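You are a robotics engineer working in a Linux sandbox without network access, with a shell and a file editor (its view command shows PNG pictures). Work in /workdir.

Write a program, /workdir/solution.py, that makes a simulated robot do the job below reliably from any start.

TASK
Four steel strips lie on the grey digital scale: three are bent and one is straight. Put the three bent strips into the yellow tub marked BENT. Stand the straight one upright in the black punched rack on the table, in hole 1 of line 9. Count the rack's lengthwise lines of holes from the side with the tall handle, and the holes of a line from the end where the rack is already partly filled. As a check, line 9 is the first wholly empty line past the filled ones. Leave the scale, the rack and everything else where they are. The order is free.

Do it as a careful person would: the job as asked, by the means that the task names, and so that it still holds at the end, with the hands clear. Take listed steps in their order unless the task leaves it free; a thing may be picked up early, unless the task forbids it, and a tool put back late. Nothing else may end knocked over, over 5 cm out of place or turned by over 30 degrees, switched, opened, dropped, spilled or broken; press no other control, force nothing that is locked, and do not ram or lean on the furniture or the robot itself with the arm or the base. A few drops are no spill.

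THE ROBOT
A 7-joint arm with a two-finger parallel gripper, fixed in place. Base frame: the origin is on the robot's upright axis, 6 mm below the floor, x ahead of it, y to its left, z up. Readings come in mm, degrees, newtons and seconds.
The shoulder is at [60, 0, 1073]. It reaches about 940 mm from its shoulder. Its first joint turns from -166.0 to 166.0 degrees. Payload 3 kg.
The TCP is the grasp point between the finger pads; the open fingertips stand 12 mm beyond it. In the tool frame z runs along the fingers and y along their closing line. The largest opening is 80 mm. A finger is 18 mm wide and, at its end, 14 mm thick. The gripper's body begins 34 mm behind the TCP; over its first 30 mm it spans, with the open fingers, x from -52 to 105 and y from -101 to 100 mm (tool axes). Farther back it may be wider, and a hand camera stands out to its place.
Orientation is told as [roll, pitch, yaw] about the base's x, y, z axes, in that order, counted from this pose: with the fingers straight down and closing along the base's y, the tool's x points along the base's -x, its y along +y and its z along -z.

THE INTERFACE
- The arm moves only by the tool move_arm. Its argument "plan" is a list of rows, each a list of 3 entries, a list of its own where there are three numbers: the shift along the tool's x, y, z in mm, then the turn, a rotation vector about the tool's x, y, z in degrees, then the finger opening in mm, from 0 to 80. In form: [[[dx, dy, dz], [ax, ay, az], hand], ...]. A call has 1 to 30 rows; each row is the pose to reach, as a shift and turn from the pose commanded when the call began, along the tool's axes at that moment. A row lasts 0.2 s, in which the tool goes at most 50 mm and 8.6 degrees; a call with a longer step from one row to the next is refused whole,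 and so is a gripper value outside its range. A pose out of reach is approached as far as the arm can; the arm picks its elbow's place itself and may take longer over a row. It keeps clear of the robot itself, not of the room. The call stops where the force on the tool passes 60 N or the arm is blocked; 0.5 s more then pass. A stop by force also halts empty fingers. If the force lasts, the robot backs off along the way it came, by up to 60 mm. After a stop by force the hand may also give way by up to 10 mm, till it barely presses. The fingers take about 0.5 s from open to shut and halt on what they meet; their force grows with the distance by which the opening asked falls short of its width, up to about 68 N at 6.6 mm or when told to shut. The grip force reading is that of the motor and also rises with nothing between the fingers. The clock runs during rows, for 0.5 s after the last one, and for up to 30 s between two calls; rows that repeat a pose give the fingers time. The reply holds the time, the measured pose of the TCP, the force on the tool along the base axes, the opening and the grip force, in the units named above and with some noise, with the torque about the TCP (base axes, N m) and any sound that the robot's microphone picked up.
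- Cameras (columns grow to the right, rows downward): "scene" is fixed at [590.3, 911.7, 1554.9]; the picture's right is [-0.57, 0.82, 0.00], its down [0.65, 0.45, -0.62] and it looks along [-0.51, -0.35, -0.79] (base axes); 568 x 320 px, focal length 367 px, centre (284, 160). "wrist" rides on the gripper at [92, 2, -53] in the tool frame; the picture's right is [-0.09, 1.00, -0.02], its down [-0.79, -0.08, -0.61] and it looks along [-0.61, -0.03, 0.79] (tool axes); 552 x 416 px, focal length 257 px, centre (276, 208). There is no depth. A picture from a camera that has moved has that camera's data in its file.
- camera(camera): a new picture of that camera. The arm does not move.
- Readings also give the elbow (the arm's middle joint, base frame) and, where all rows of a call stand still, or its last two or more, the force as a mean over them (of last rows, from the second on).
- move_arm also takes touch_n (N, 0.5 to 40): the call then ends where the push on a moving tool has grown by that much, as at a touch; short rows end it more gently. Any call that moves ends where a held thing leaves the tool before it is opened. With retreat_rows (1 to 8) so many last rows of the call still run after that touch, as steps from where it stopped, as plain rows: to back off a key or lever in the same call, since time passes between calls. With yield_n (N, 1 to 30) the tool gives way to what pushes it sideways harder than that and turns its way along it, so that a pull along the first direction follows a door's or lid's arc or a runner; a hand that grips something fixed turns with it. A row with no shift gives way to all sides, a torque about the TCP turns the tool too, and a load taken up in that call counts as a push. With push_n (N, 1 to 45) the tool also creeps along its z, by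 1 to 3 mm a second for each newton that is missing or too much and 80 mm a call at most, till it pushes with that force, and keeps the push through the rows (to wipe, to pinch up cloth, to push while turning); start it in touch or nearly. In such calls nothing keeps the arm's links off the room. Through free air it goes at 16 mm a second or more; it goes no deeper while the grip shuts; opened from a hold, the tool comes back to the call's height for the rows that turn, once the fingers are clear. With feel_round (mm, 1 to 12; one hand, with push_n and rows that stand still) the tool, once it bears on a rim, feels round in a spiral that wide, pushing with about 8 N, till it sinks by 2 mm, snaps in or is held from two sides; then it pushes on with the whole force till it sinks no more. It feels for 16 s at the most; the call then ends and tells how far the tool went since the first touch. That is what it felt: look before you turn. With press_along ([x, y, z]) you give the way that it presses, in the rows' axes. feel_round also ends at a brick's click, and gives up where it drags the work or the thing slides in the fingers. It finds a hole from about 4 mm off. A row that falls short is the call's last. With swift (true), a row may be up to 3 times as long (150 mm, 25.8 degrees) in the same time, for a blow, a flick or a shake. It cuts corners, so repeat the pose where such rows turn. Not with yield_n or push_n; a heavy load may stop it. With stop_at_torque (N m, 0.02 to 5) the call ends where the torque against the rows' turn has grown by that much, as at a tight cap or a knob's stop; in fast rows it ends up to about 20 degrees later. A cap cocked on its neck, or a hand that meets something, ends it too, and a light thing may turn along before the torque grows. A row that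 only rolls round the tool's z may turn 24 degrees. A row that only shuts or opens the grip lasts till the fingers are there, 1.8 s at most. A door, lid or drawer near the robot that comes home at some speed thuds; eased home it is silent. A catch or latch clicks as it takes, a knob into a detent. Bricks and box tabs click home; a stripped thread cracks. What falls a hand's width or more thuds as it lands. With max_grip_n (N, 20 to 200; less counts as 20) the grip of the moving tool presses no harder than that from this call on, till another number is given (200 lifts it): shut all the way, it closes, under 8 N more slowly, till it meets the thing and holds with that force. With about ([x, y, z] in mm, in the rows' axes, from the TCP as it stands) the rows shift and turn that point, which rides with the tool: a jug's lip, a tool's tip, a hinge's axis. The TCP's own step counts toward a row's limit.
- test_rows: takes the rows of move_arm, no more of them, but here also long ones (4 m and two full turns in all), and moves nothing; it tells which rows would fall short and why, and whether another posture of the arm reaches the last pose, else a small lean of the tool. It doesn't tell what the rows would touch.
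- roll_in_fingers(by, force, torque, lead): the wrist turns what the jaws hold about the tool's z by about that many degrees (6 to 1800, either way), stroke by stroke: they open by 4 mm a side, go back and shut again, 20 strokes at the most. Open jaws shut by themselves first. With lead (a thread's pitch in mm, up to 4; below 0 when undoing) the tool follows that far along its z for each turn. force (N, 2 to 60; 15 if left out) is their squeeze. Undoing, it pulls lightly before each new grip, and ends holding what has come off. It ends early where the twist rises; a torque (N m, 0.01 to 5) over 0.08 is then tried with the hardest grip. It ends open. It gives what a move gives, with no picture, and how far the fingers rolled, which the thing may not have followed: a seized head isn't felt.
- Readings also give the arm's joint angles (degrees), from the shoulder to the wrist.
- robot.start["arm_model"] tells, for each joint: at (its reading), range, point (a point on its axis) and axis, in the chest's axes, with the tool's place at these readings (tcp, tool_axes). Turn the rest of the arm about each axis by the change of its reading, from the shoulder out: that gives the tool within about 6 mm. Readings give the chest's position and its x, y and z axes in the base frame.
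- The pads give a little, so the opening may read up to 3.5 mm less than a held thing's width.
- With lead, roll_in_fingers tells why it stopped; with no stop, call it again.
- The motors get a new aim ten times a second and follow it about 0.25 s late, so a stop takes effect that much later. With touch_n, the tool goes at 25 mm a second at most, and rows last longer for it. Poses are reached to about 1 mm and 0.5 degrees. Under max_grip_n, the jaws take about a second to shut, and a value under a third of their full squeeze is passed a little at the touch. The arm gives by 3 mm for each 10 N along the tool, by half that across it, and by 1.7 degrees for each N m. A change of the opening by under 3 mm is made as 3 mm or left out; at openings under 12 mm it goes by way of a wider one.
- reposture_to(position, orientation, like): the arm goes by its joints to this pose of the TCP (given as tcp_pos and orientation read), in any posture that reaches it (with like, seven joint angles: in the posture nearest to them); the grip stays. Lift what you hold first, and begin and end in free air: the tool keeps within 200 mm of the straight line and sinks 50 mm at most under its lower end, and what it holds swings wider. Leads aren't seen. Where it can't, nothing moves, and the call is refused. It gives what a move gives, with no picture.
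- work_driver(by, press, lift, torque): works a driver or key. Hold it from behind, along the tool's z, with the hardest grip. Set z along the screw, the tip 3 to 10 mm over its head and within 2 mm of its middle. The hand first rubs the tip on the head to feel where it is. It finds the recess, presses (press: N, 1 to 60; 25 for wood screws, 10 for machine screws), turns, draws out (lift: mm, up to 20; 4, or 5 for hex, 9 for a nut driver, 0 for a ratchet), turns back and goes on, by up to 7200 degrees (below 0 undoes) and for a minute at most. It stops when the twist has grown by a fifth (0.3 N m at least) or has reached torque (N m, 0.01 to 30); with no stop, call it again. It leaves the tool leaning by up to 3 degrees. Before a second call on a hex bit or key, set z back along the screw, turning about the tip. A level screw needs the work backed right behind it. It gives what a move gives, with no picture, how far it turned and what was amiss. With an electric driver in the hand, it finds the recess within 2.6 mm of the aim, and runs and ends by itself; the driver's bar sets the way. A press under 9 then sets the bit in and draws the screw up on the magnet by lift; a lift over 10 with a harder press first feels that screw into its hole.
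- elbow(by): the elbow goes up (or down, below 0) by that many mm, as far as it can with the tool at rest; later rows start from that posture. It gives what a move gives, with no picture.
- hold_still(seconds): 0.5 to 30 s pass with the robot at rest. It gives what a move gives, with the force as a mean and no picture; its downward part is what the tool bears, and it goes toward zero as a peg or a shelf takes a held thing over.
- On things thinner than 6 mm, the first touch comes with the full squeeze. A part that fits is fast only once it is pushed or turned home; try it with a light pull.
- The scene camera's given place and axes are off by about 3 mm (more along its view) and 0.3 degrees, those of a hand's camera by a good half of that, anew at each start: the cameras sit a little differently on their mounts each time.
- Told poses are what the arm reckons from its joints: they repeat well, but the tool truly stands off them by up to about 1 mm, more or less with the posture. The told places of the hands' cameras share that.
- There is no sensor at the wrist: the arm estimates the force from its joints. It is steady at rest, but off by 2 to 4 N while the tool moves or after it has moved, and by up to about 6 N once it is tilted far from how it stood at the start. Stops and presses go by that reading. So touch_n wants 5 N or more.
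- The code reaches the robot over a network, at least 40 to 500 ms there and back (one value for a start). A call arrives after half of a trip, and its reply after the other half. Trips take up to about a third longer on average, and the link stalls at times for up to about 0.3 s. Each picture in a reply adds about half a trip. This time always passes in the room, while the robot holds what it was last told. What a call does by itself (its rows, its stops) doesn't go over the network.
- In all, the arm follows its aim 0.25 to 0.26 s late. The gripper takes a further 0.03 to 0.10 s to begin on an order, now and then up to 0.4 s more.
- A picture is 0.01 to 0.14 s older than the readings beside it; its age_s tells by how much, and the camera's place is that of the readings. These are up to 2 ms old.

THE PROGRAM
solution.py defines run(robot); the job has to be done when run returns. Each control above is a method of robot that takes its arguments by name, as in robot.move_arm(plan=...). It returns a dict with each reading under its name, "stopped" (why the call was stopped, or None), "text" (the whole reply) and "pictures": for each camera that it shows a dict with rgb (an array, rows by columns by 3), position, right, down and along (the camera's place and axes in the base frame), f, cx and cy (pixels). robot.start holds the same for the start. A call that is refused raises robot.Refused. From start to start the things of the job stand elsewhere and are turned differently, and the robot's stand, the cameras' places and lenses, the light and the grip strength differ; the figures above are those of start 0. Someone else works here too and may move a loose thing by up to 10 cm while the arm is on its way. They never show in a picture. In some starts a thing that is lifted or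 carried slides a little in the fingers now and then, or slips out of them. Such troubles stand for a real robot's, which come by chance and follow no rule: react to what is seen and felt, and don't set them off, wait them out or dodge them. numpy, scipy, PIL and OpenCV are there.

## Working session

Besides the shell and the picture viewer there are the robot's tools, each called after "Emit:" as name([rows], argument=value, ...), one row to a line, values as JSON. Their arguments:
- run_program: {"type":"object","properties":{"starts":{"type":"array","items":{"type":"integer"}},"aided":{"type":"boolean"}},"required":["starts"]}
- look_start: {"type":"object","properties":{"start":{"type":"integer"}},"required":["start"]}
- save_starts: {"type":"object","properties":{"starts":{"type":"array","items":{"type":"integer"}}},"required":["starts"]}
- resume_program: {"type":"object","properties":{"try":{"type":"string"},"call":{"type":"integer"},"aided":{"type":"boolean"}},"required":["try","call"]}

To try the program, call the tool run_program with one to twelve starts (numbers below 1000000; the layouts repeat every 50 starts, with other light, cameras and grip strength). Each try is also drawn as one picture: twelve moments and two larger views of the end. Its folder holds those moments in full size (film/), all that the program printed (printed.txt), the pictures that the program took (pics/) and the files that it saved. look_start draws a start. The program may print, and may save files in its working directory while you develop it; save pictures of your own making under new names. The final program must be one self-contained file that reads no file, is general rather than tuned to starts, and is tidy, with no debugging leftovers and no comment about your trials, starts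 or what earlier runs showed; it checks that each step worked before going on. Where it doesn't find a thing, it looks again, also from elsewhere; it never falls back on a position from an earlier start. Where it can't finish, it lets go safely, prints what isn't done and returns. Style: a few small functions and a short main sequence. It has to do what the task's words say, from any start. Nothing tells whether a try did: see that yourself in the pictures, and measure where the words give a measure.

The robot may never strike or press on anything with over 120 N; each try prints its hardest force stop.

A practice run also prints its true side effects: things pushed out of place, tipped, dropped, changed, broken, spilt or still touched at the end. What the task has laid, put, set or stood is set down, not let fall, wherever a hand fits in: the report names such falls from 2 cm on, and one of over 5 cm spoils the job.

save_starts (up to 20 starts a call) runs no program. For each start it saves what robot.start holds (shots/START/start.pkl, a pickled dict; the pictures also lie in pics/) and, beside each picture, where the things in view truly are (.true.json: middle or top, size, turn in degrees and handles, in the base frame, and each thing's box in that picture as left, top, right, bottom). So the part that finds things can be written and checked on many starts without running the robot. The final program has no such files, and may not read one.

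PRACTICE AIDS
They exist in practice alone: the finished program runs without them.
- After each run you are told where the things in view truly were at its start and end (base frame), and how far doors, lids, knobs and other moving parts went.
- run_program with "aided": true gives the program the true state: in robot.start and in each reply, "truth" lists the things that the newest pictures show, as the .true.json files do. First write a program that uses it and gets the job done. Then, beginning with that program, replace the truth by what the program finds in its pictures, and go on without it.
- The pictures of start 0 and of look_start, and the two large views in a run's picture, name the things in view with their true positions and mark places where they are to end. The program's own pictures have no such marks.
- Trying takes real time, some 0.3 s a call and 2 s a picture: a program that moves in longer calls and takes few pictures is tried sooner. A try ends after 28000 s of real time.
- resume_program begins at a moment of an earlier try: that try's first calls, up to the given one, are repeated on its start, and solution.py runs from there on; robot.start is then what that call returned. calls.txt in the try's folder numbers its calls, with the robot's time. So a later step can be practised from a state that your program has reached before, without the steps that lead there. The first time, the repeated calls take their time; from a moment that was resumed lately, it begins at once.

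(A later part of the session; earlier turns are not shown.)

```bash
cd /workdir && wc -l src/*.py && cat src/a_head.py src/b_pics.py src/c_find.py
```

```text
   96 src/a_head.py
   81 src/b_pics.py
   60 src/c_find.py
  107 src/d_rack.py
   97 src/e_strips.py
  126 src/f_arm.py
  164 src/g_bench.py
   59 src/h_plan.py
  233 src/i_job.py
 1023 total
"""Sort the steel strips on the scale: the bent ones into the tub, the straight one into the rack.

Lengths are in mm and angles in degrees. Places and directions in the level plane are complex
numbers x + iy of the base frame, so that a product with a unit number is a turn.
"""
from collections import namedtuple
from itertools import product

import cv2
import numpy as np
from scipy import ndimage, optimize
from scipy.spatial.transform import Rotation

TABLE_HEIGHT = 750                      # of an ordinary table; only aims the first looks
SCALE_SIZE, SCALE_HEIGHT = 168 + 218j, 18
DISPLAY_AT, DISPLAY_SIZE, BUTTON_AT = 86j, 60 + 24j, -54.5 + 86j
NAME_AT, NAME_SIZE = -90j, 46 + 14j
TUB_SIZE, TUB_BASE, TUB_HEIGHT, TUB_FLOOR = 155 + 110j, 136 + 92j, 50, 4
RACK_HEIGHT, HOLE_DEPTH, HOLE_RADIUS = 50, 43, 3.9
RACK_PARTS = ((282 + 12j, 606 + 162j, 0), (150 + 42j, 310 + 66j, 22), (283 + 90j, 440 + 12j, 200))
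HOLE_PITCH, LINE_PITCH, LINES, GOAL_LINE = 12.8, 9.7, 15, 9
LEG = 32                                # a strip is two legs, in line or at an angle
FINGERTIP, FINGER_HALF, FINGER_THICK = 12, 9, 14
END_TILT, UPRIGHT = -20, 70             # of the hand as it takes the straight strip, and as it stands it
END_SPARE, FREE_LENGTH = 2, 59          # of that strip: behind the fingers, and from the grip to its tip
BENT_STRIPS = 3
CLEAR, FAINT = 0.33, 0.25               # scores from which on a strip is plainly one, and may be one
FEELS = ((0, 0), (-3, 0), (3, 0), (0, 1.8), (0, -1.8), (-6, 0), (-3, 1.8), (-3, -1.8), (6, 0), (-9, 0))
STRIP_SHOWS = 1.5                       # height of a lying strip's outline over what it lies on

Thing = namedtuple("Thing", "at way z")             # middle, direction of its x, height of its top
Rack = namedtuple("Rack", "at along across z")      # goal hole, steps to next hole and line before, top
Strip = namedtuple("Strip", "at legs z score")      # knee, directions of the legs, what it lies on
Grasp = namedtuple("Grasp", "at azimuth tilt opening")      # at: under the fingertips' lowest edge


class Trouble(Exception):
    """A step didn't work."""


# ---------------------------------------------------------------- plane geometry

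def unit(degrees):
    return np.exp(1j * np.radians(degrees))


def angle(way):
    return np.degrees(np.angle(way))


def xyz(at, z):
    return np.stack(np.broadcast_arrays(np.real(at), np.imag(at), z), -1).astype(float)


def level(point):
    return point[..., 0] + 1j * point[..., 1]


def outline(size, radius, step):
    """Points round a rounded rectangle about the origin, and the edges there (see edges)."""
    corners = [complex(sx * (size.real / 2 - radius), sy * (size.imag / 2 - radius))
               for sx, sy in ((1, 1), (-1, 1), (-1, -1), (1, -1))]
    path = np.concatenate([c + radius * unit(90 * k + np.linspace(0, 90, 10))
                           for k, c in enumerate(corners)] + [[corners[0] + radius]])
    length = np.r_[0, np.cumsum(abs(np.diff(path)))]
    points = np.interp(np.linspace(0, length[-1], round(length[-1] / step), endpoint=False), length, path)
    return points, -unit(2 * angle(np.roll(points, -1) - np.roll(points, 1)))


def outside(at, thing, size):
    """How far places lie outside a thing's rectangle; below 0 inside it."""
    local = (at - thing.at) / thing.way
    return np.maximum(abs(local.real) - size.real / 2, abs(local.imag) - size.imag / 2)


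def distance(places, others):
    """From each place to the nearest of the others."""
    return abs(np.asarray(places)[..., None] - others).min(-1, initial=np.inf)


def spine(strip):
    return np.concatenate([strip.at + leg * np.linspace(0, LEG, 17) for leg in strip.legs])


def is_bent(strip):
    return abs(angle(-strip.legs[0] / strip.legs[1])) > 12


def climb(score, steps):
    """The change of a few numbers, of about these steps, at which score is highest."""
    simplex = np.vstack([np.zeros(len(steps)), np.diag(steps)])
    best = optimize.minimize(lambda x: -score(x), simplex[0], method="Nelder-Mead",
                             options=dict(initial_simplex=simplex, xatol=0.03, fatol=1e-3))
    return best.x, -best.fun


# ---------------------------------------------------------------- pictures

class View:
    """A picture with its camera; mount is the hand camera's shift and turn off its told place."""

    def __init__(self, picture, tool=np.eye(3), mount=np.zeros(6)):
        self.picture, self.tool, self.mount = picture, tool, mount
        self.rgb = np.ascontiguousarray(picture["rgb"], np.uint8)
        self.clear = np.ones(self.rgb.shape[:2], np.uint8)

    @property
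    def eye(self):
        return self.picture["position"] + self.tool @ self.mount[:3]

    def pixels(self, points):
        p = self.picture
        turn = Rotation.from_rotvec(self.tool @ self.mount[3:], degrees=True).as_matrix()
        rays = (points - self.eye) @ (turn @ np.column_stack([p["right"], p["down"], p["along"]]))
        return p["f"] * rays[..., :2] / np.maximum(rays[..., 2:], 10) + [p["cx"] - 0.5, p["cy"] - 0.5]

    def shows(self, points):
        return ndimage.map_coordinates(self.clear, self.pixels(points).T[::-1], order=0) > 0

    def silhouette(self, points):
        hull = cv2.convexHull(np.round(self.pixels(points) * 8).astype(np.int32))
        return cv2.fillConvexPoly(np.zeros_like(self.clear), hull, 1, shift=3)

    def hide_fingers(self, tcp, opening):
        for side in (-1, 1):
            corners = [(x, side * (opening / 2 + y), z) for x in (-13, 13)
                       for y, z in ((-3, 13), (17, 13), (-3, -10), (5, -45), (32, -20), (32, -45))]
            self.clear[self.silhouette(tcp + np.array(corners) @ self.tool.T) > 0] = 0

    def rescale(self, at, z, size):
        """Place and height of a thing that seems size times too large when taken to be at z."""
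        return level(self.eye) + (at - level(self.eye)) / size, self.eye[2] + (z - self.eye[2]) / size


class Grid:
    """A level square of cells onto which pictures are laid flat."""

    def __init__(self, middle, z, half, step):
        ticks = np.arange(-half, half, step)
        self.at, self.z, self.step = middle + ticks + 1j * ticks[:, None], z, step

    def lay(self, view):
        """The picture on the cells, and which cells it shows."""
        pixels = view.pixels(xyz(self.at, self.z)).astype(np.float32)
        seen = cv2.erode(cv2.remap(view.clear, pixels, None, cv2.INTER_NEAREST), np.ones((5, 5)))
        return cv2.remap(view.rgb, pixels, None, cv2.INTER_CUBIC, borderMode=cv2.BORDER_REPLICATE), seen

    def read(self, field, at):
        cell = (at - self.at[0, 0]) / self.step
        return ndimage.map_coordinates(field, [cell.imag, cell.real], order=1)

    def fit(self, field, points, values):
        """How well a field bears out a figure, given as the values expected at its points."""
        return np.mean((self.read(field, points) * np.conj(values)).real)

    def sweep(self, field, points, values):
        """The same as fit, with the figure's origin on each cell in turn."""
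        cells = points / self.step
        reach = int(max(abs(cells.real).max(), abs(cells.imag).max())) + 1
        ticks = np.arange(-reach, reach + 1)[:, None]
        rows, columns = (np.maximum(0, 1 - abs(ticks - part)) for part in (cells.imag, cells.real))
        kernel = (rows * values) @ columns.T / len(points)
        return sum(cv2.filter2D(np.float32(part(field)), -1, np.float32(part(kernel)), borderType=cv2.BORDER_CONSTANT)
                   for part in (np.real, np.imag) if part(kernel).any())


def shade(image):
    return np.log(np.float32(image) + 20)


def edges(image, faint):
    """For each cell a number up to 1 in size: the square of the normal of the edge there."""
    down, across = np.gradient(cv2.GaussianBlur(image, (0, 0), 0.7), axis=(0, 1))
    slope = np.atleast_3d(across + 1j * down)
    return np.mean(slope ** 2, -1) / (np.mean(abs(slope) ** 2, -1) + faint ** 2)


# ---------------------------------------------------------------- finding the scale and the tub

def find_scale(view, near, z, reach):
    """The scale, known by its outline, its display and its plain top; None if it isn't seen."""
    grid = Grid(near, z, reach, 2.5)
    image, seen = grid.lay(view)
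    field = edges(shade(image), 0.02) * seen
    (rim, rim_edges), (display, display_edges) = outline(SCALE_SIZE, 18, 2), outline(DISPLAY_SIZE, 1, 1)
    points, values = np.r_[rim, display + DISPLAY_AT], np.r_[rim_edges, display_edges]
    rough = cv2.blur(abs(field), (45, 45))
    ways = unit(np.arange(0, 360, 4))
    scores = np.array([grid.sweep(field, points * way, values * way ** 2) - 0.5 * rough for way in ways])
    k, row, column = np.unravel_index(scores.argmax(), scores.shape)

    def pose(x):
        return grid.at[row, column] + complex(x[0], x[1]), ways[k] * unit(x[2]), 1 + x[3] / 100

    def score(x):
        at, way, size = pose(x)
        return grid.fit(field, at + points * way * size, values * way ** 2) - (x[3] / 25) ** 2

    best, value = climb(score, [2, 2, 2, 2])
    at, way, size = pose(best)
    at, z = view.rescale(at, z, size)
    DBG('scale', value, rough[row, column], np.max(scores.max(0) * (abs(grid.at - grid.at[row, column]) > 60)))
    return Thing(at, way, z) if value - 0.5 * rough[row, column] > 0.35 else None


def yellow(view):
    """From -1 to 1 for each pixel, with the colour cast taken out by the brightest ones."""
    rgb = cv2.GaussianBlur(np.float32(view.rgb), (0, 0), 1) + 3
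    light = rgb[(rgb.max(-1) < 250) & (view.clear > 0)]
    light = light[light.min(-1) >= np.percentile(light.min(-1), 85)]
    red, green, blue = np.moveaxis(np.log(rgb / np.median(light, 0)), -1, 0)
    return np.clip(np.minimum(green - blue - 0.22, 0.8 * (green - blue) - abs(red - green)) * 10, -1, 1) * view.clear


def find_tub(view, near, table, reach):
    """The tub, by the yellow patch that its shape covers; None if it isn't seen."""
    colour = np.float32(yellow(view))
    grid = Grid(near, table + TUB_HEIGHT / 2, reach, 5)
    flat = cv2.remap(colour, view.pixels(xyz(grid.at, grid.z)).astype(np.float32), None, cv2.INTER_LINEAR)
    first = grid.at.flat[cv2.GaussianBlur(np.maximum(flat, 0), (0, 0), 7).argmax()]
    rim, base = outline(TUB_SIZE, 16, 6)[0], outline(TUB_BASE, 12, 6)[0]

    def cover(x, way):
        at, way = first + complex(x[0], x[1]), way * unit(x[2])
        return view.silhouette(np.r_[xyz(at + rim * way, table + TUB_HEIGHT), xyz(at + base * way, table)])

    fits = [(*climb(lambda x: np.sum(colour * cover(x, way)) / 1000, [15, 15, 15]), way)
            for way in unit([0, 45, 90, 135])]
    best, _, way = max(fits, key=lambda fit: fit[1])
    tub = Thing(first + complex(best[0], best[1]), way * unit(best[2]), table + TUB_HEIGHT)
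    inside = cover(best, way) * view.clear
    around = (cv2.dilate(inside, np.ones((25, 25))) - cv2.dilate(inside, np.ones((7, 7)))) * view.clear
    shown = view.shows(xyz(tub.at + rim * tub.way, tub.z)).mean()
    DBG('tub', shown, np.sum(colour * inside) / (inside.sum() + 1), np.sum(colour * around) / (around.sum() + 1))
    return tub if shown > 0.55 and colour[inside > 0].mean() > 0.4 and colour[around > 0].mean() < -0.2 else None
```

```bash
cd /workdir && cat src/d_rack.py src/e_strips.py
```

```text
# ---------------------------------------------------------------- finding the rack

def hole_offsets(line, number):
    """Places of holes from the goal hole, in pitches: along the lines, and toward the handle."""
    return number - 1 + (line - GOAL_LINE) % 2 / 2 + 1j * (GOAL_LINE - line)


def hole_places(rack, offsets):
    return rack.at + rack.along * offsets.real + rack.across * offsets.imag


def fit_pattern(spots):
    """One hole, the step along a line and the step to the next line, from scattered holes."""
    middle = spots[np.argmax((abs(spots - spots[:, None]) < 35).sum(1))]
    close = spots[np.argsort(abs(spots - middle))[:60]] - middle

    def order(guess):
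        local = close / guess
        along, across = local.real / HOLE_PITCH, local.imag / LINE_PITCH
        return [np.exp(2j * np.pi * wave).mean() for wave in (along - across / 2, across, along + across / 2)]

    guesses = np.outer(np.arange(0.92, 1.09, 0.02), unit(np.arange(0, 180, 1.5))).ravel()
    guess = max(guesses, key=lambda g: np.sum(np.abs(order(g))))
    slant, across, _ = np.angle(order(guess)) / (2 * np.pi)
    pattern = guess * np.array([0, HOLE_PITCH, 1j * LINE_PITCH])
    pattern[0] = middle + (slant + across / 2) * pattern[1] + across * pattern[2]
    terms = np.array([(1, i + j % 2 / 2, j) for i, j in product(range(-20, 21), repeat=2)])
    for reach in (50, 90, 150):
        misses = abs(spots[:, None] - terms @ pattern)
        good = (misses.min(1) < 1.5) & (abs(spots - middle) < reach)
        if good.sum() >= 12:
            pattern = np.linalg.lstsq(terms[misses.argmin(1)][good], spots[good], rcond=None)[0]
    return pattern


def find_holes(view, near, z, reach):
    """A grid, how much each cell looks like a hole's middle (0 where unseen), and the clear holes."""
    grid = Grid(near, z, reach, 0.5)
    image, seen = grid.lay(view)
    ring = unit(np.arange(0, 360, 6))
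    roundness = grid.sweep(edges(shade(image).mean(-1), 0.015) * seen, HOLE_RADIUS * ring, ring ** 2)
    spots = grid.at[(roundness == ndimage.maximum_filter(roundness, 13)) & (roundness > 0.4)]
    return grid, (np.clip(roundness, 0, 0.5) - 0.2) * cv2.erode(seen, np.ones((13, 13))), spots


def match_holes(view, rack, spots, slack):
    """Offsets and pixels of those spots that lie on holes of the rack's empty lines."""
    offsets = hole_offsets(*np.mgrid[GOAL_LINE:LINES + 1, 1:11].reshape(2, -1))
    misses = abs(hole_places(rack, offsets)[:, None] - spots)
    found, nearest = np.nonzero(misses < slack)
    return offsets[found], view.pixels(xyz(spots[nearest], rack.z))


def find_rack(view, near, z, reach):
    """The rack and its empty holes in the picture; None unless its filled end and its sides show."""
    grid, holed, spots = find_holes(view, near, z, reach)
    if len(spots) < 30:
        return None
    origin, along, across = fit_pattern(spots)

    line, number = np.mgrid[-1:LINES + 3, -1:8].reshape(2, -1)
    punched = (line >= 1) & (line <= LINES) & (number >= 1)
    weights = np.where(punched, (line >= GOAL_LINE) | (line == 1), -1)
    offsets = hole_offsets(line, number)
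    goals = hole_places(Rack(origin, along, across, z), hole_offsets(*np.mgrid[-12:30, -24:25].reshape(2, -1)))
    racks = [Rack(goals[:, None], end * along, side * across, z) for end, side in product((1, -1), repeat=2)]
    votes = np.array([grid.read(holed, hole_places(rack, offsets)) * weights for rack in racks])
    turn, k = np.unravel_index(votes.sum(-1).argmax(), votes.shape[:2])
    rack, vote = racks[turn]._replace(at=goals[k]), votes[turn, k]

    empty = (line >= GOAL_LINE) & (line <= LINES)
    borders = (empty & (number == 0), empty & (number == 1),
               (line == LINES) & (number >= 1), (line == LINES + 1) & (number >= 1))
    offsets, pixels = match_holes(view, rack, spots, 1)
    DBG('rack', len(spots), len(offsets), *np.sort(votes.sum(-1).ravel())[::-1][:2], *[vote[b].mean() for b in borders])
    if len(offsets) < 25 or min(vote[border].mean() for border in borders) < 0.06:
        return None
    size = np.sqrt(abs(along * across) / (HOLE_PITCH * LINE_PITCH))
    at, z = view.rescale(rack.at, z, size)
    return Rack(at, rack.along / size, rack.across / size, z), (view, offsets, pixels)


def adjust(rack, sightings):
    """The rack and the hand camera's mount that agree best with the holes of several views.

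    Each posture of the arm has a small error of its own; the rack is given for the last one.
    """
    way, side = unit(angle(rack.along)), np.sign((rack.across / rack.along).imag)
    spread = np.r_[0.4, 0.4, np.repeat([1.5, 0.15] + [0.4, 0.04] * len(sightings), 3)]

    def model(x):
        return Rack(rack.at + complex(x[0], x[1]), way * unit(x[3]) * HOLE_PITCH * (1 + x[4] / 100),
                    way * unit(x[3] + 90 * side) * LINE_PITCH * (1 + x[5] / 100), rack.z + x[2])

    def misses(x):
        now, parts = model(x), [x[4:] / spread]
        for (view, offsets, pixels), pose_error in zip(sightings, x[12:].reshape(-1, 6)):
            moved = View(view.picture, view.tool, x[6:12] + pose_error)
            parts.append((moved.pixels(xyz(hole_places(now, offsets), now.z)) - pixels).ravel() / 0.6)
        return np.concatenate(parts)

    best = optimize.least_squares(misses, np.zeros(4 + len(spread))).x
    DBG('adjust', *best[4:12], *best[-6:-3])
    best[:3] -= sightings[-1][0].tool @ best[-6:-3]
    return model(best), best[6:12]


# ---------------------------------------------------------------- finding the strips

def thin_parts(grid, view):
    """What is left of a picture when all that is wider than a strip is taken out."""
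    image, seen = grid.lay(view)
    return shade(image) - shade(cv2.medianBlur(image, 15)), seen


def marked(parts, faint):
    power = np.mean(cv2.GaussianBlur(parts, (0, 0), 0.7) ** 2, -1)
    return power / (power + faint ** 2)


def newly_marked(grid, view, earlier, slack):
    """How plainly each cell shows something that an earlier view didn't show within slack cells."""
    now, before = (cv2.GaussianBlur(thin_parts(grid, v)[0], (0, 0), 0.6) for v in (view, earlier))
    around = np.ones((2 * slack + 1, 2 * slack + 1))
    return marked(now - np.clip(now, cv2.erode(before, around), cv2.dilate(before, around)), 0.06)


def scale_lines(at, scale):
    """The edges that the scale's rim and its printed name make."""
    local, rim = (at - scale.at) / scale.way, abs(outside(at, scale, SCALE_SIZE)) < 7
    sides = rim & (abs(local.real) > SCALE_SIZE.real / 2 - 7)
    name = outside(at - NAME_AT * scale.way, scale, NAME_SIZE) < 0
    return np.select([sides, rim | name], [1, -1]) * scale.way ** 2


def strip_fields(grid, views, scale, earlier=None):
    """Edges and marks of thin things; given earlier views from the same places, of new ones only."""
    edge, mark, count = 0, 0, 0
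    for k, view in enumerate(views):
        parts, seen = thin_parts(grid, view)
        count = count + seen
        if earlier:
            new = cv2.blur(newly_marked(grid, view, earlier[k], 2), (3, 3))
            seen = seen * np.clip(3 * cv2.dilate(new, np.ones((5, 5))) - 0.3, 0, 1)
        edge, mark = edge + seen * edges(parts, 0.025), mark + seen * marked(parts, 0.06)
    lines = 0 if earlier else scale_lines(grid.at, scale)
    edge, mark = edge - 0.8 * lines * np.maximum((edge * np.conj(lines)).real, 0), mark * (1 - abs(lines) / 2)
    return edge / np.maximum(count, 1), mark / np.maximum(count, 1)


def leg_score(fit, edge, mark, leg):
    """Both sides of a leg are edges, with a mark between them and none beside or beyond."""
    middle = np.arange(3, LEG)
    sides = [fit(edge, (middle + side * 2.8j) * leg, -leg ** 2) for side in (1, -1)]
    points = np.concatenate([middle + 2j, middle - 2j, middle + 6j, middle - 6j, LEG + np.arange(1, 7, 0.5)])
    signs = np.where(np.arange(len(points)) < 2 * len(middle), 1, -1)
    return 0.6 * np.minimum(*sides) + 0.9 * fit(mark, points * leg, signs)


def refine_strip(grid, fields, strip):
    def model(x):
        bend = x[3] * is_bent(strip)
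        return strip.at + complex(x[0], x[1]), (strip.legs[0] * unit(x[2]), strip.legs[1] * unit(x[2] + bend))

    def scores(x):
        at, legs = model(x)
        return [leg_score(lambda field, points, values: grid.fit(field, at + points, values), *fields, leg)
                for leg in legs]

    best = climb(lambda x: sum(scores(x)), [1, 1, 2, 2])[0]
    return Strip(*model(best), strip.z, min(scores(best)))


def centre_lengthwise(grid, edge, strip):
    """Slide a straight strip along itself till the edges of its sides stop at its two ends."""
    beyond = np.linspace(-4.5, 4.5, 10)
    ends = np.array([(LEG - 1.5 + beyond + side) * leg for side, leg in product((-2.8j, 2.8j), strip.legs)])
    values = np.sign(beyond) * strip.legs[0] ** 2
    places = strip.at + strip.legs[0] * np.arange(-10, 10, 0.25)
    return strip._replace(at=max(places, key=lambda at: grid.fit(edge, at + ends, values) - abs(at - strip.at) / 300))


def find_strips(grid, fields, allowed):
    """The strips whose middles lie on the allowed cells, the clearest first."""
    ways = unit(np.arange(0, 360, 5))
    legs = np.array([leg_score(grid.sweep, *fields, way) for way in ways])
    turns = [(180 + bend) // 5 for bend in (0, *range(20, 65, 5))]
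    scores = np.max([np.minimum(legs, np.roll(legs, turn, 0)).max(0) for turn in turns], 0) * allowed
    strips = []
    for _ in range(12):
        row, column = np.unravel_index(scores.argmax(), scores.shape)
        if scores[row, column] < 0.2:
            break
        here = legs[:, row, column]
        k, turn = max(product(range(len(ways)), turns), key=lambda p: min(here[p[0]], here[p[0] - p[1]]))
        strip = Strip(grid.at[row, column], (ways[k], ways[k - turn]), grid.z - STRIP_SHOWS, 0)
        scores[distance(grid.at, spine(strip)) < 8] = 0
        strip = refine_strip(grid, fields, strip)
        if all(np.mean(distance(spine(strip), spine(other)) < 4) < 0.25 for other in strips):
            strips.append(strip if is_bent(strip) else centre_lengthwise(grid, fields[0], strip))
    DBG('strips', *[f'{"SB"[int(is_bent(s))]}{s.score:.2f}@{s.at:.0f}' for s in strips])
    return sorted(strips, key=lambda strip: -strip.score)
```

```bash
cd /workdir && cat src/f_arm.py src/g_bench.py src/h_plan.py
```

```text
# ---------------------------------------------------------------- the arm

def tool_axes(azimuth, tilt):
    """Fingers down with the camera's side toward azimuth, then that side raised by tilt."""
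    return Rotation.from_euler("ZY", [azimuth, -tilt], degrees=True).as_matrix() * [1, -1, -1]


def nearest_turn(degrees, to):
    return to + (degrees - to + 180) % 360 - 180


class Arm:
    """Straight moves of the tool between poses given as place, azimuth and tilt."""

    def __init__(self, robot):
        start = robot.start
        self.robot, self.mount, self.opening, self.holding = robot, np.zeros(6), 80, False
        self.shoulder = np.add(start["chest position"], start["arm_model"]["point"][1])
        self.azimuth = start["joint angles"][0] + 180 - start["joint angles"][6]
        self.note(start)
        self.aim = self.azimuth, self.tilt
        self.load, self.load_tilt = np.zeros(3), 0      # the held strip's middle, and the tilt that levels it

    def note(self, reply):
        self.tcp, self.width = np.array(reply["tcp_pos"], float), reply["gripper_width"]
        self.force = np.linalg.norm(reply["wrist_force"])
        self.tool = Rotation.from_euler("xyz", reply["orientation"], degrees=True).as_matrix() * [-1, 1, -1]
        self.azimuth = nearest_turn(angle(level(self.tool[:, 1])) + 90, self.azimuth)
        self.tilt = angle(complex(-self.tool[2, 2], self.tool[2, 0]))
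        if self.holding and self.width < 1.5:
            self.holding = False
            raise Trouble("the strip slipped out of the fingers")
        return reply

    def easy_azimuth(self, at, tilt=0):
        """The azimuth that leaves the wrist in the middle of its range over this place."""
        return angle(at - level(self.shoulder)) + 225 - 3.7 * max(tilt - 20, 0)

    def twist(self, at, azimuth):
        return abs(nearest_turn(azimuth - self.easy_azimuth(at), 0))

    def reaches(self, tcp, azimuth, tilt):
        """Whether the wrist, 207 mm behind the TCP and 88 mm off the tool's axis, stays in range."""
        x, y, z = (tcp - self.shoulder) @ tool_axes(azimuth, tilt)
        return np.hypot(np.hypot(x, y) - 88, z - 207) < 690 and self.twist(level(tcp), azimuth) < 128

    def run_rows(self, poses, **options):
        plan = [[((pose[:3] - self.tcp) @ self.tool).tolist(),
                 Rotation.from_matrix(self.tool.T @ tool_axes(*pose[3:])).as_rotvec(degrees=True).tolist(),
                 float(self.opening)] for pose in poses]
        reply = self.robot.move_arm(plan=plan + plan[-1:], **options)
        DBG_move(self, poses, options, reply)
        return self.note(reply)["stopped"]

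    def move(self, tcp, aim=None, step=35, **options):
        """Go to a pose; aim is its azimuth and tilt. True if a touch that was asked for ended the move."""
        azimuth, tilt = self.aim = aim or self.aim
        goal = np.r_[tcp, nearest_turn(azimuth, self.easy_azimuth(level(tcp), tilt)), tilt]
        for _ in range(6):
            way = goal - np.r_[self.tcp, self.azimuth, self.tilt]
            count = int(max(np.linalg.norm(way[:3]) / step, np.linalg.norm(way[3:]) / 7.5)) + 1
            stopped = self.run_rows((goal - np.outer(np.arange(count)[::-1] / count, way))[:22], **options)
            if stopped and "touch_n" in options:
                return True
            if not stopped and np.linalg.norm(goal - np.r_[self.tcp, self.azimuth, self.tilt]) < 3:
                return False
            if stopped or self.force > 15:
                raise Trouble(f"a move ended early ({stopped or 'the hand presses on something'})")
        raise Trouble("the arm falls short of a pose")

    def carry(self, at, z, aim):
        """Bring the middle of the held strip over a place, with the TCP at height z."""
        self.move(xyz(at - level(tool_axes(*aim) @ self.load), z), aim, step=25)

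    def settle(self, tcp, aim=None):
        """Move, and make up for what the arm stops short or beyond."""
        for _ in range(3):
            self.move(tcp, aim, step=15)
            if abs(level(self.tcp - tcp)) < 0.6:
                break

    def lower(self, tcp, step=1.5):
        """Go down to a pose or till a touch. The felt force is noisy, so a touch has to come twice."""
        for _ in range(5):
            before = self.tcp[2]
            if not self.move(tcp, step=step, touch_n=5) or before - self.tcp[2] < 1:
                return
            step = 1.5

    def rise(self, z):
        if z > self.tcp[2] + 3:
            self.move(xyz(level(self.tcp), z), (self.azimuth, self.tilt), step=20)

    def grip(self, opening):
        self.opening, self.holding = opening, False
        self.note(self.robot.move_arm(plan=[[[0, 0, 0], [0, 0, 0], float(opening)]] * 3))
        self.holding = opening == 0 and self.width > 1.5
        DBG('grip', opening, self.width, *self.tcp)

    def picture(self):
        reply = self.robot.camera(camera="wrist")
        view = View(reply["pictures"]["wrist"], self.tool, self.mount)
        view.hide_fingers(self.tcp, self.width)
        DBG_snap(self, reply)
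        return view

    def station(self, at, z, azimuth, span):
        """A pose in which the camera sees a place from that side and that far, as steeply as can be."""
        start = self.robot.start
        camera, axes = start["pictures"]["wrist"], np.transpose(start["arm_model"]["tool_axes"])
        sight = np.subtract(camera["along"], 0.15 * np.array(camera["down"]))
        target = (camera["position"] + span * sight - start["tcp_pos"]) @ axes
        easy = self.easy_azimuth(at)
        azimuth = np.clip(nearest_turn(azimuth, easy), easy - 118, easy + 118)
        for short, tilt in product(range(0, 500, 20), range(16, -17, -4)):
            tcp = xyz(at - short * unit(angle(at)), z) - tool_axes(azimuth, tilt) @ target
            if self.reaches(tcp, azimuth, tilt) and tcp[2] > z + 70:
                return tcp, (azimuth, tilt)
        raise Trouble("a place to look at is out of reach")

    def look(self, station):
        self.opening = 0 if self.holding else 80
        self.move(*station)
        return self.picture()


# ---------------------------------------------------------------- what stands where

class Bench:
    """The places of the scale, the tub and the rack, kept up to date by looking."""

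    def __init__(self, arm):
        self.arm, self.scale, self.tub, self.rack = arm, None, None, None
        self.sightings = []             # of the rack's holes, since it last moved
        self.untouched = []             # stations, with their views before any strip was taken
        self.strips = []                # as last seen on the scale, but for the one taken
        self.grasps = []                # where the fingers have come down so far
        self.in_tub, self.in_rack = 0, False

    @property
    def table(self):
        return self.scale.z - SCALE_HEIGHT

    def solids(self):
        """What stands on the table, as boxes: the scale, its button, the tub, the parts of the rack."""
        scale, rack = self.scale, self.rack
        along, across = unit(angle(rack.along)), unit(angle(rack.across))
        button = Thing(scale.at + scale.way * BUTTON_AT, scale.way, scale.z + 5)
        return [(scale, SCALE_SIZE), (button, 18 + 18j), (self.tub, TUB_SIZE)] + [
            (Thing(rack.at + along * at.real + across * at.imag, along, rack.z + top), size)
            for at, size, top in RACK_PARTS]

    def look(self, at, z, side, span):
        station = self.arm.station(at, z, self.arm.easy_azimuth(at) + side, span)
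        view = self.arm.look(station)
        if not self.grasps:
            self.untouched.append((station, view))
        return view

    def look_round_scale(self, first, z, span):
        """Views of the table all round the scale, beginning on one of its sides."""
        for turn, side in ((0, -75), (0, 10), (40, -45), (-40, -45), (90, -45), (-90, -45), (180, -45)):
            at = self.scale.at + self.scale.way * first * unit(turn)
            yield self.look(at, z, side, span), at

    def locate_scale(self):
        """Look where the scene picture shows the scale, then along the whole front of the table."""
        scene = View(self.arm.robot.start["pictures"]["scene"])
        along = scene.picture["along"]
        middle = level(scene.eye + along * (TABLE_HEIGHT - scene.eye[2]) / along[2])
        z = self.scale.z if self.scale else TABLE_HEIGHT + SCALE_HEIGHT
        rough = self.scale or find_scale(scene, middle, z, 500)
        for at in ([rough.at] if rough else []) + list(600 * unit(angle(middle) + np.array([0, -25, 25, -50, 50]))):
            scale = find_scale(self.look(at, z, -75, 340), at, z, 340)
            if scale:
                self.scale = scale._replace(z=z) if self.rack else scale
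                DBG('scale at', scale.at.real, scale.at.imag, angle(scale.way), scale.z)
                return
        raise Trouble("the scale isn't found")

    def sight_tub(self, view, near):
        tub = find_tub(view, near, self.table, 260)
        if tub:
            reversed_ends = self.tub and (tub.way / self.tub.way).real < 0
            self.tub = tub._replace(way=-tub.way) if reversed_ends else tub
            DBG('tub at', tub.at.real, tub.at.imag, angle(tub.way), tub.z)
        return tub

    def locate_tub(self):
        if not any(self.sight_tub(view, at) for view, at in self.look_round_scale(160j, self.table, 330)):
            raise Trouble("the tub isn't found")

    def tub_stayed(self):
        """Check from above the tub that it is where it was; if it isn't, find it again."""
        before = self.tub
        if not self.sight_tub(self.arm.picture(), before.at):
            self.arm.rise(before.z + 60)
            self.locate_tub()
        return abs(self.tub.at - before.at) < 8 and abs((self.tub.way / before.way).imag) < 0.15

    def sight_rack(self, view, near, z):
        found = find_rack(view, near, z, 200)
        if found:
            rack, sighting = found
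            moved = self.rack is None or abs(rack.at - self.rack.at) > 8
            self.sightings = [sighting] if moved else self.sightings + [sighting]
            self.rack, self.arm.mount[:] = adjust(rack, self.sightings)
            DBG('rack at', self.rack.at.real, self.rack.at.imag, angle(self.rack.along), self.rack.z)
        return found

    def locate_rack(self):
        """Find the rack, and from its holes, seen from several sides, how the hand camera really sits."""
        z = self.table + RACK_HEIGHT
        if not any(self.sight_rack(view, at, z) for view, at in self.look_round_scale(175 - 20j, z, 240)):
            raise Trouble("the rack isn't found")
        for side in (-115, -35, 45, 5, -75):
            at = hole_places(self.rack, -2j)
            self.sight_rack(self.look(at, self.rack.z, side, 175), at, self.rack.z)
            if len(self.sightings) >= 4:
                return
        raise Trouble("the views of the rack don't agree")

    def survey(self):
        """Locate whatever isn't known yet, or no longer."""
        if not self.scale:
            self.locate_scale()
        if len(self.sightings) < 4:
            self.locate_rack()
            self.scale = self.scale._replace(z=self.rack.z - RACK_HEIGHT + SCALE_HEIGHT)
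        if not self.tub:
            self.locate_tub()

    def touched_scale(self, z):
        """Take the scale's height from a touch; a small error in it is the hand camera's."""
        off = z - self.scale.z
        if abs(off) < 5:
            self.scale, self.rack = self.scale._replace(z=z), self.rack._replace(z=self.rack.z + off)
            self.arm.mount[2] -= off

    def locate_strips(self):
        sides = np.array([-120, -75, -30]) + 8 * (len(self.grasps) % 3)
        views = [self.look(self.scale.at, self.scale.z, side, 235) for side in sides]
        scale = find_scale(views[-1], self.scale.at, self.scale.z, 260)
        if not scale or abs(scale.at - self.scale.at) > 12:
            before = self.scale
            self.locate_scale()
            if abs(self.scale.at - before.at) > 12:
                raise Trouble("the scale has been moved")
        self.scale = (scale or self.scale)._replace(z=self.scale.z)
        grid = Grid(self.scale.at, self.scale.z + STRIP_SHOWS, 165, 1)
        on_scale = outside(grid.at, self.scale, SCALE_SIZE) < -2
        self.strips = find_strips(grid, strip_fields(grid, views, self.scale), on_scale)

    def strip_points(self):
        return np.ravel([spine(strip) for strip in self.strips if strip.score > FAINT])

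    def look_again(self, at, z):
        """New views from the three earlier stations that are best for a place, and their earlier views."""
        def remoteness(pair):
            return np.linalg.norm(pair[1].eye - xyz(at, z + 100)) - 500 * pair[1].shows(ring).mean()

        ring = xyz(at + 60 * unit(np.arange(0, 360, 30)), z)
        stations, earlier = zip(*sorted(self.untouched, key=remoteness)[:3])
        return [self.arm.look(station) for station in stations], earlier

    def strays(self, toward):
        """Strips that have come to lie off the scale, on the way toward a place."""
        near = self.scale.at + 0.65 * (toward - self.scale.at)
        views, earlier = self.look_again(near, self.table)
        scale, _, tub, rack = (outside(Grid(near, 0, 180, 1).at, *solid) for solid in self.solids()[:4])
        strips = []
        for z, allowed in ((self.table, (scale > 0) & (tub > -8) & (rack > 0)), (self.rack.z, rack < 0),
                           (self.table + TUB_FLOOR, tub < -12), (self.table + 10, abs(scale - 15) < 15)):
            grid = Grid(near, z + STRIP_SHOWS, 180, 1)
            strips += find_strips(grid, strip_fields(grid, views, self.scale, earlier), allowed)
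        return strips

    def new_in_goal_hole(self):
        """Whether something new stands over the goal hole, rather than over one next to it."""
        views, earlier = self.look_again(self.rack.at, self.rack.z)
        holes = hole_places(self.rack, np.array([0, 1, 0.5 + 1j, 0.5 - 1j]))
        changes = np.zeros((len(views), len(holes)))
        for height, k in product((6, 12, 18), range(len(views))):
            grid = Grid(self.rack.at, self.rack.z + height, 60, 1)
            changes[k] += grid.read(cv2.blur(newly_marked(grid, views[k], earlier[k], 1), (5, 5)), holes) / 3
        change = np.sqrt(changes).mean(0) ** 2
        DBG('hole change', *change)
        return change[0] > max(0.08, *change[1:])


# ---------------------------------------------------------------- choosing a grasp

def hand_points(opening):
    """Points on the underside of the fingers, the body, its plug box and the camera, in tool axes."""
    gap = opening / 2
    faces = ((-9, 9, gap, gap + 14, 12), (-10, 10, gap, gap + 19, -4), (-11, 11, gap, gap + 28, -18),
             (-26, 26, 0, 102, -34), (-60, 0, 0, 20, -42), (0, 112, 0, 40, -42))
    return np.array([(x, side * y, z) for x0, x1, y0, y1, z in faces for side in (-1, 1)
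                     for x in np.linspace(x0, x1, 6) for y in np.linspace(y0, y1, 6)])


def grasp_tcp(grasp, z):
    """The TCP at which the lowest edge of the fingertips is at height z."""
    edge = [-FINGER_HALF * np.sign(grasp.tilt), 0, FINGERTIP]
    return xyz(grasp.at, z) - tool_axes(grasp.azimuth, grasp.tilt) @ edge


def room_for(bench, grasp, strip, others):
    """The least room in mm that a grasp leaves to its strip, to other strips and to the solids."""
    tcp = grasp_tcp(grasp, strip.z)
    if not bench.arm.reaches(tcp, grasp.azimuth, grasp.tilt):
        return -np.inf
    own, foreign = ((points - grasp.at) / unit(grasp.azimuth) for points in (spine(strip), others))
    footprint = complex(2 * FINGER_HALF, grasp.opening + 2 * FINGER_THICK)
    hand = tcp + hand_points(grasp.opening) @ tool_axes(grasp.azimuth, grasp.tilt).T
    return min(grasp.opening / 2 - 2.5 - abs(own.imag[abs(own.real) < FINGER_HALF + 1]).max(),
               outside(foreign, Thing(0, 1, 0), footprint).min(initial=99) - 2.5,
               *(np.maximum(outside(level(hand), thing, size), hand[:, 2] - thing.z).min() - 2
                 for thing, size in bench.solids() if thing.z > strip.z + 1))


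def best_grasp(bench, strip, costed):
    """The best of some (cost, grasp) pairs, and the room that it leaves."""
    others = bench.strip_points()
    rooms = [room_for(bench, grasp, strip, others) for _, grasp in costed]
    k = np.argmax([min(room, 4.5) - cost - (distance(grasp.at, bench.grasps) < 2)
                   for room, (cost, grasp) in zip(rooms, costed)])
    DBG('grasp', rooms[k], costed[k][0], costed[k][1].at.real, costed[k][1].at.imag, *costed[k][1][1:])
    return costed[k][1], rooms[k]


def middle_grasps(strip):
    """Grasps across a strip, the cheaper the nearer to its middle and to upright they are."""
    holds = [(0, unit(angle(strip.legs[0] - strip.legs[1])))] + list(product((10, 18, 26), strip.legs))
    knee = strip.at + 2 * sum(strip.legs)
    return [(out / 12 + abs(aside) / 20 + abs(skew) / 25 + abs(tilt) / 20 + (20 - opening) / 30,
             Grasp((strip.at + out * way if out else knee) + 1j * aside * way,
                   angle(way) + back + skew, tilt, opening))
            for (out, way), aside, back, skew, tilt, opening
            in product(holds, (0, -2, 2), (0, 180), (0, -15, 15), (0, 18, 35, -18), (20, 15))]


def end_grasps(strip):
    """Grasps in which a straight strip stands out of the fingers far enough to reach the rack's floor."""
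    return [(abs(aside) / 20 + (20 - opening) / 30,
             Grasp(strip.at + leg * complex(LEG - END_SPARE, aside), angle(leg), END_TILT, opening))
            for leg, aside, opening in product(strip.legs, (0, -2, 2), (20, 15))]
```

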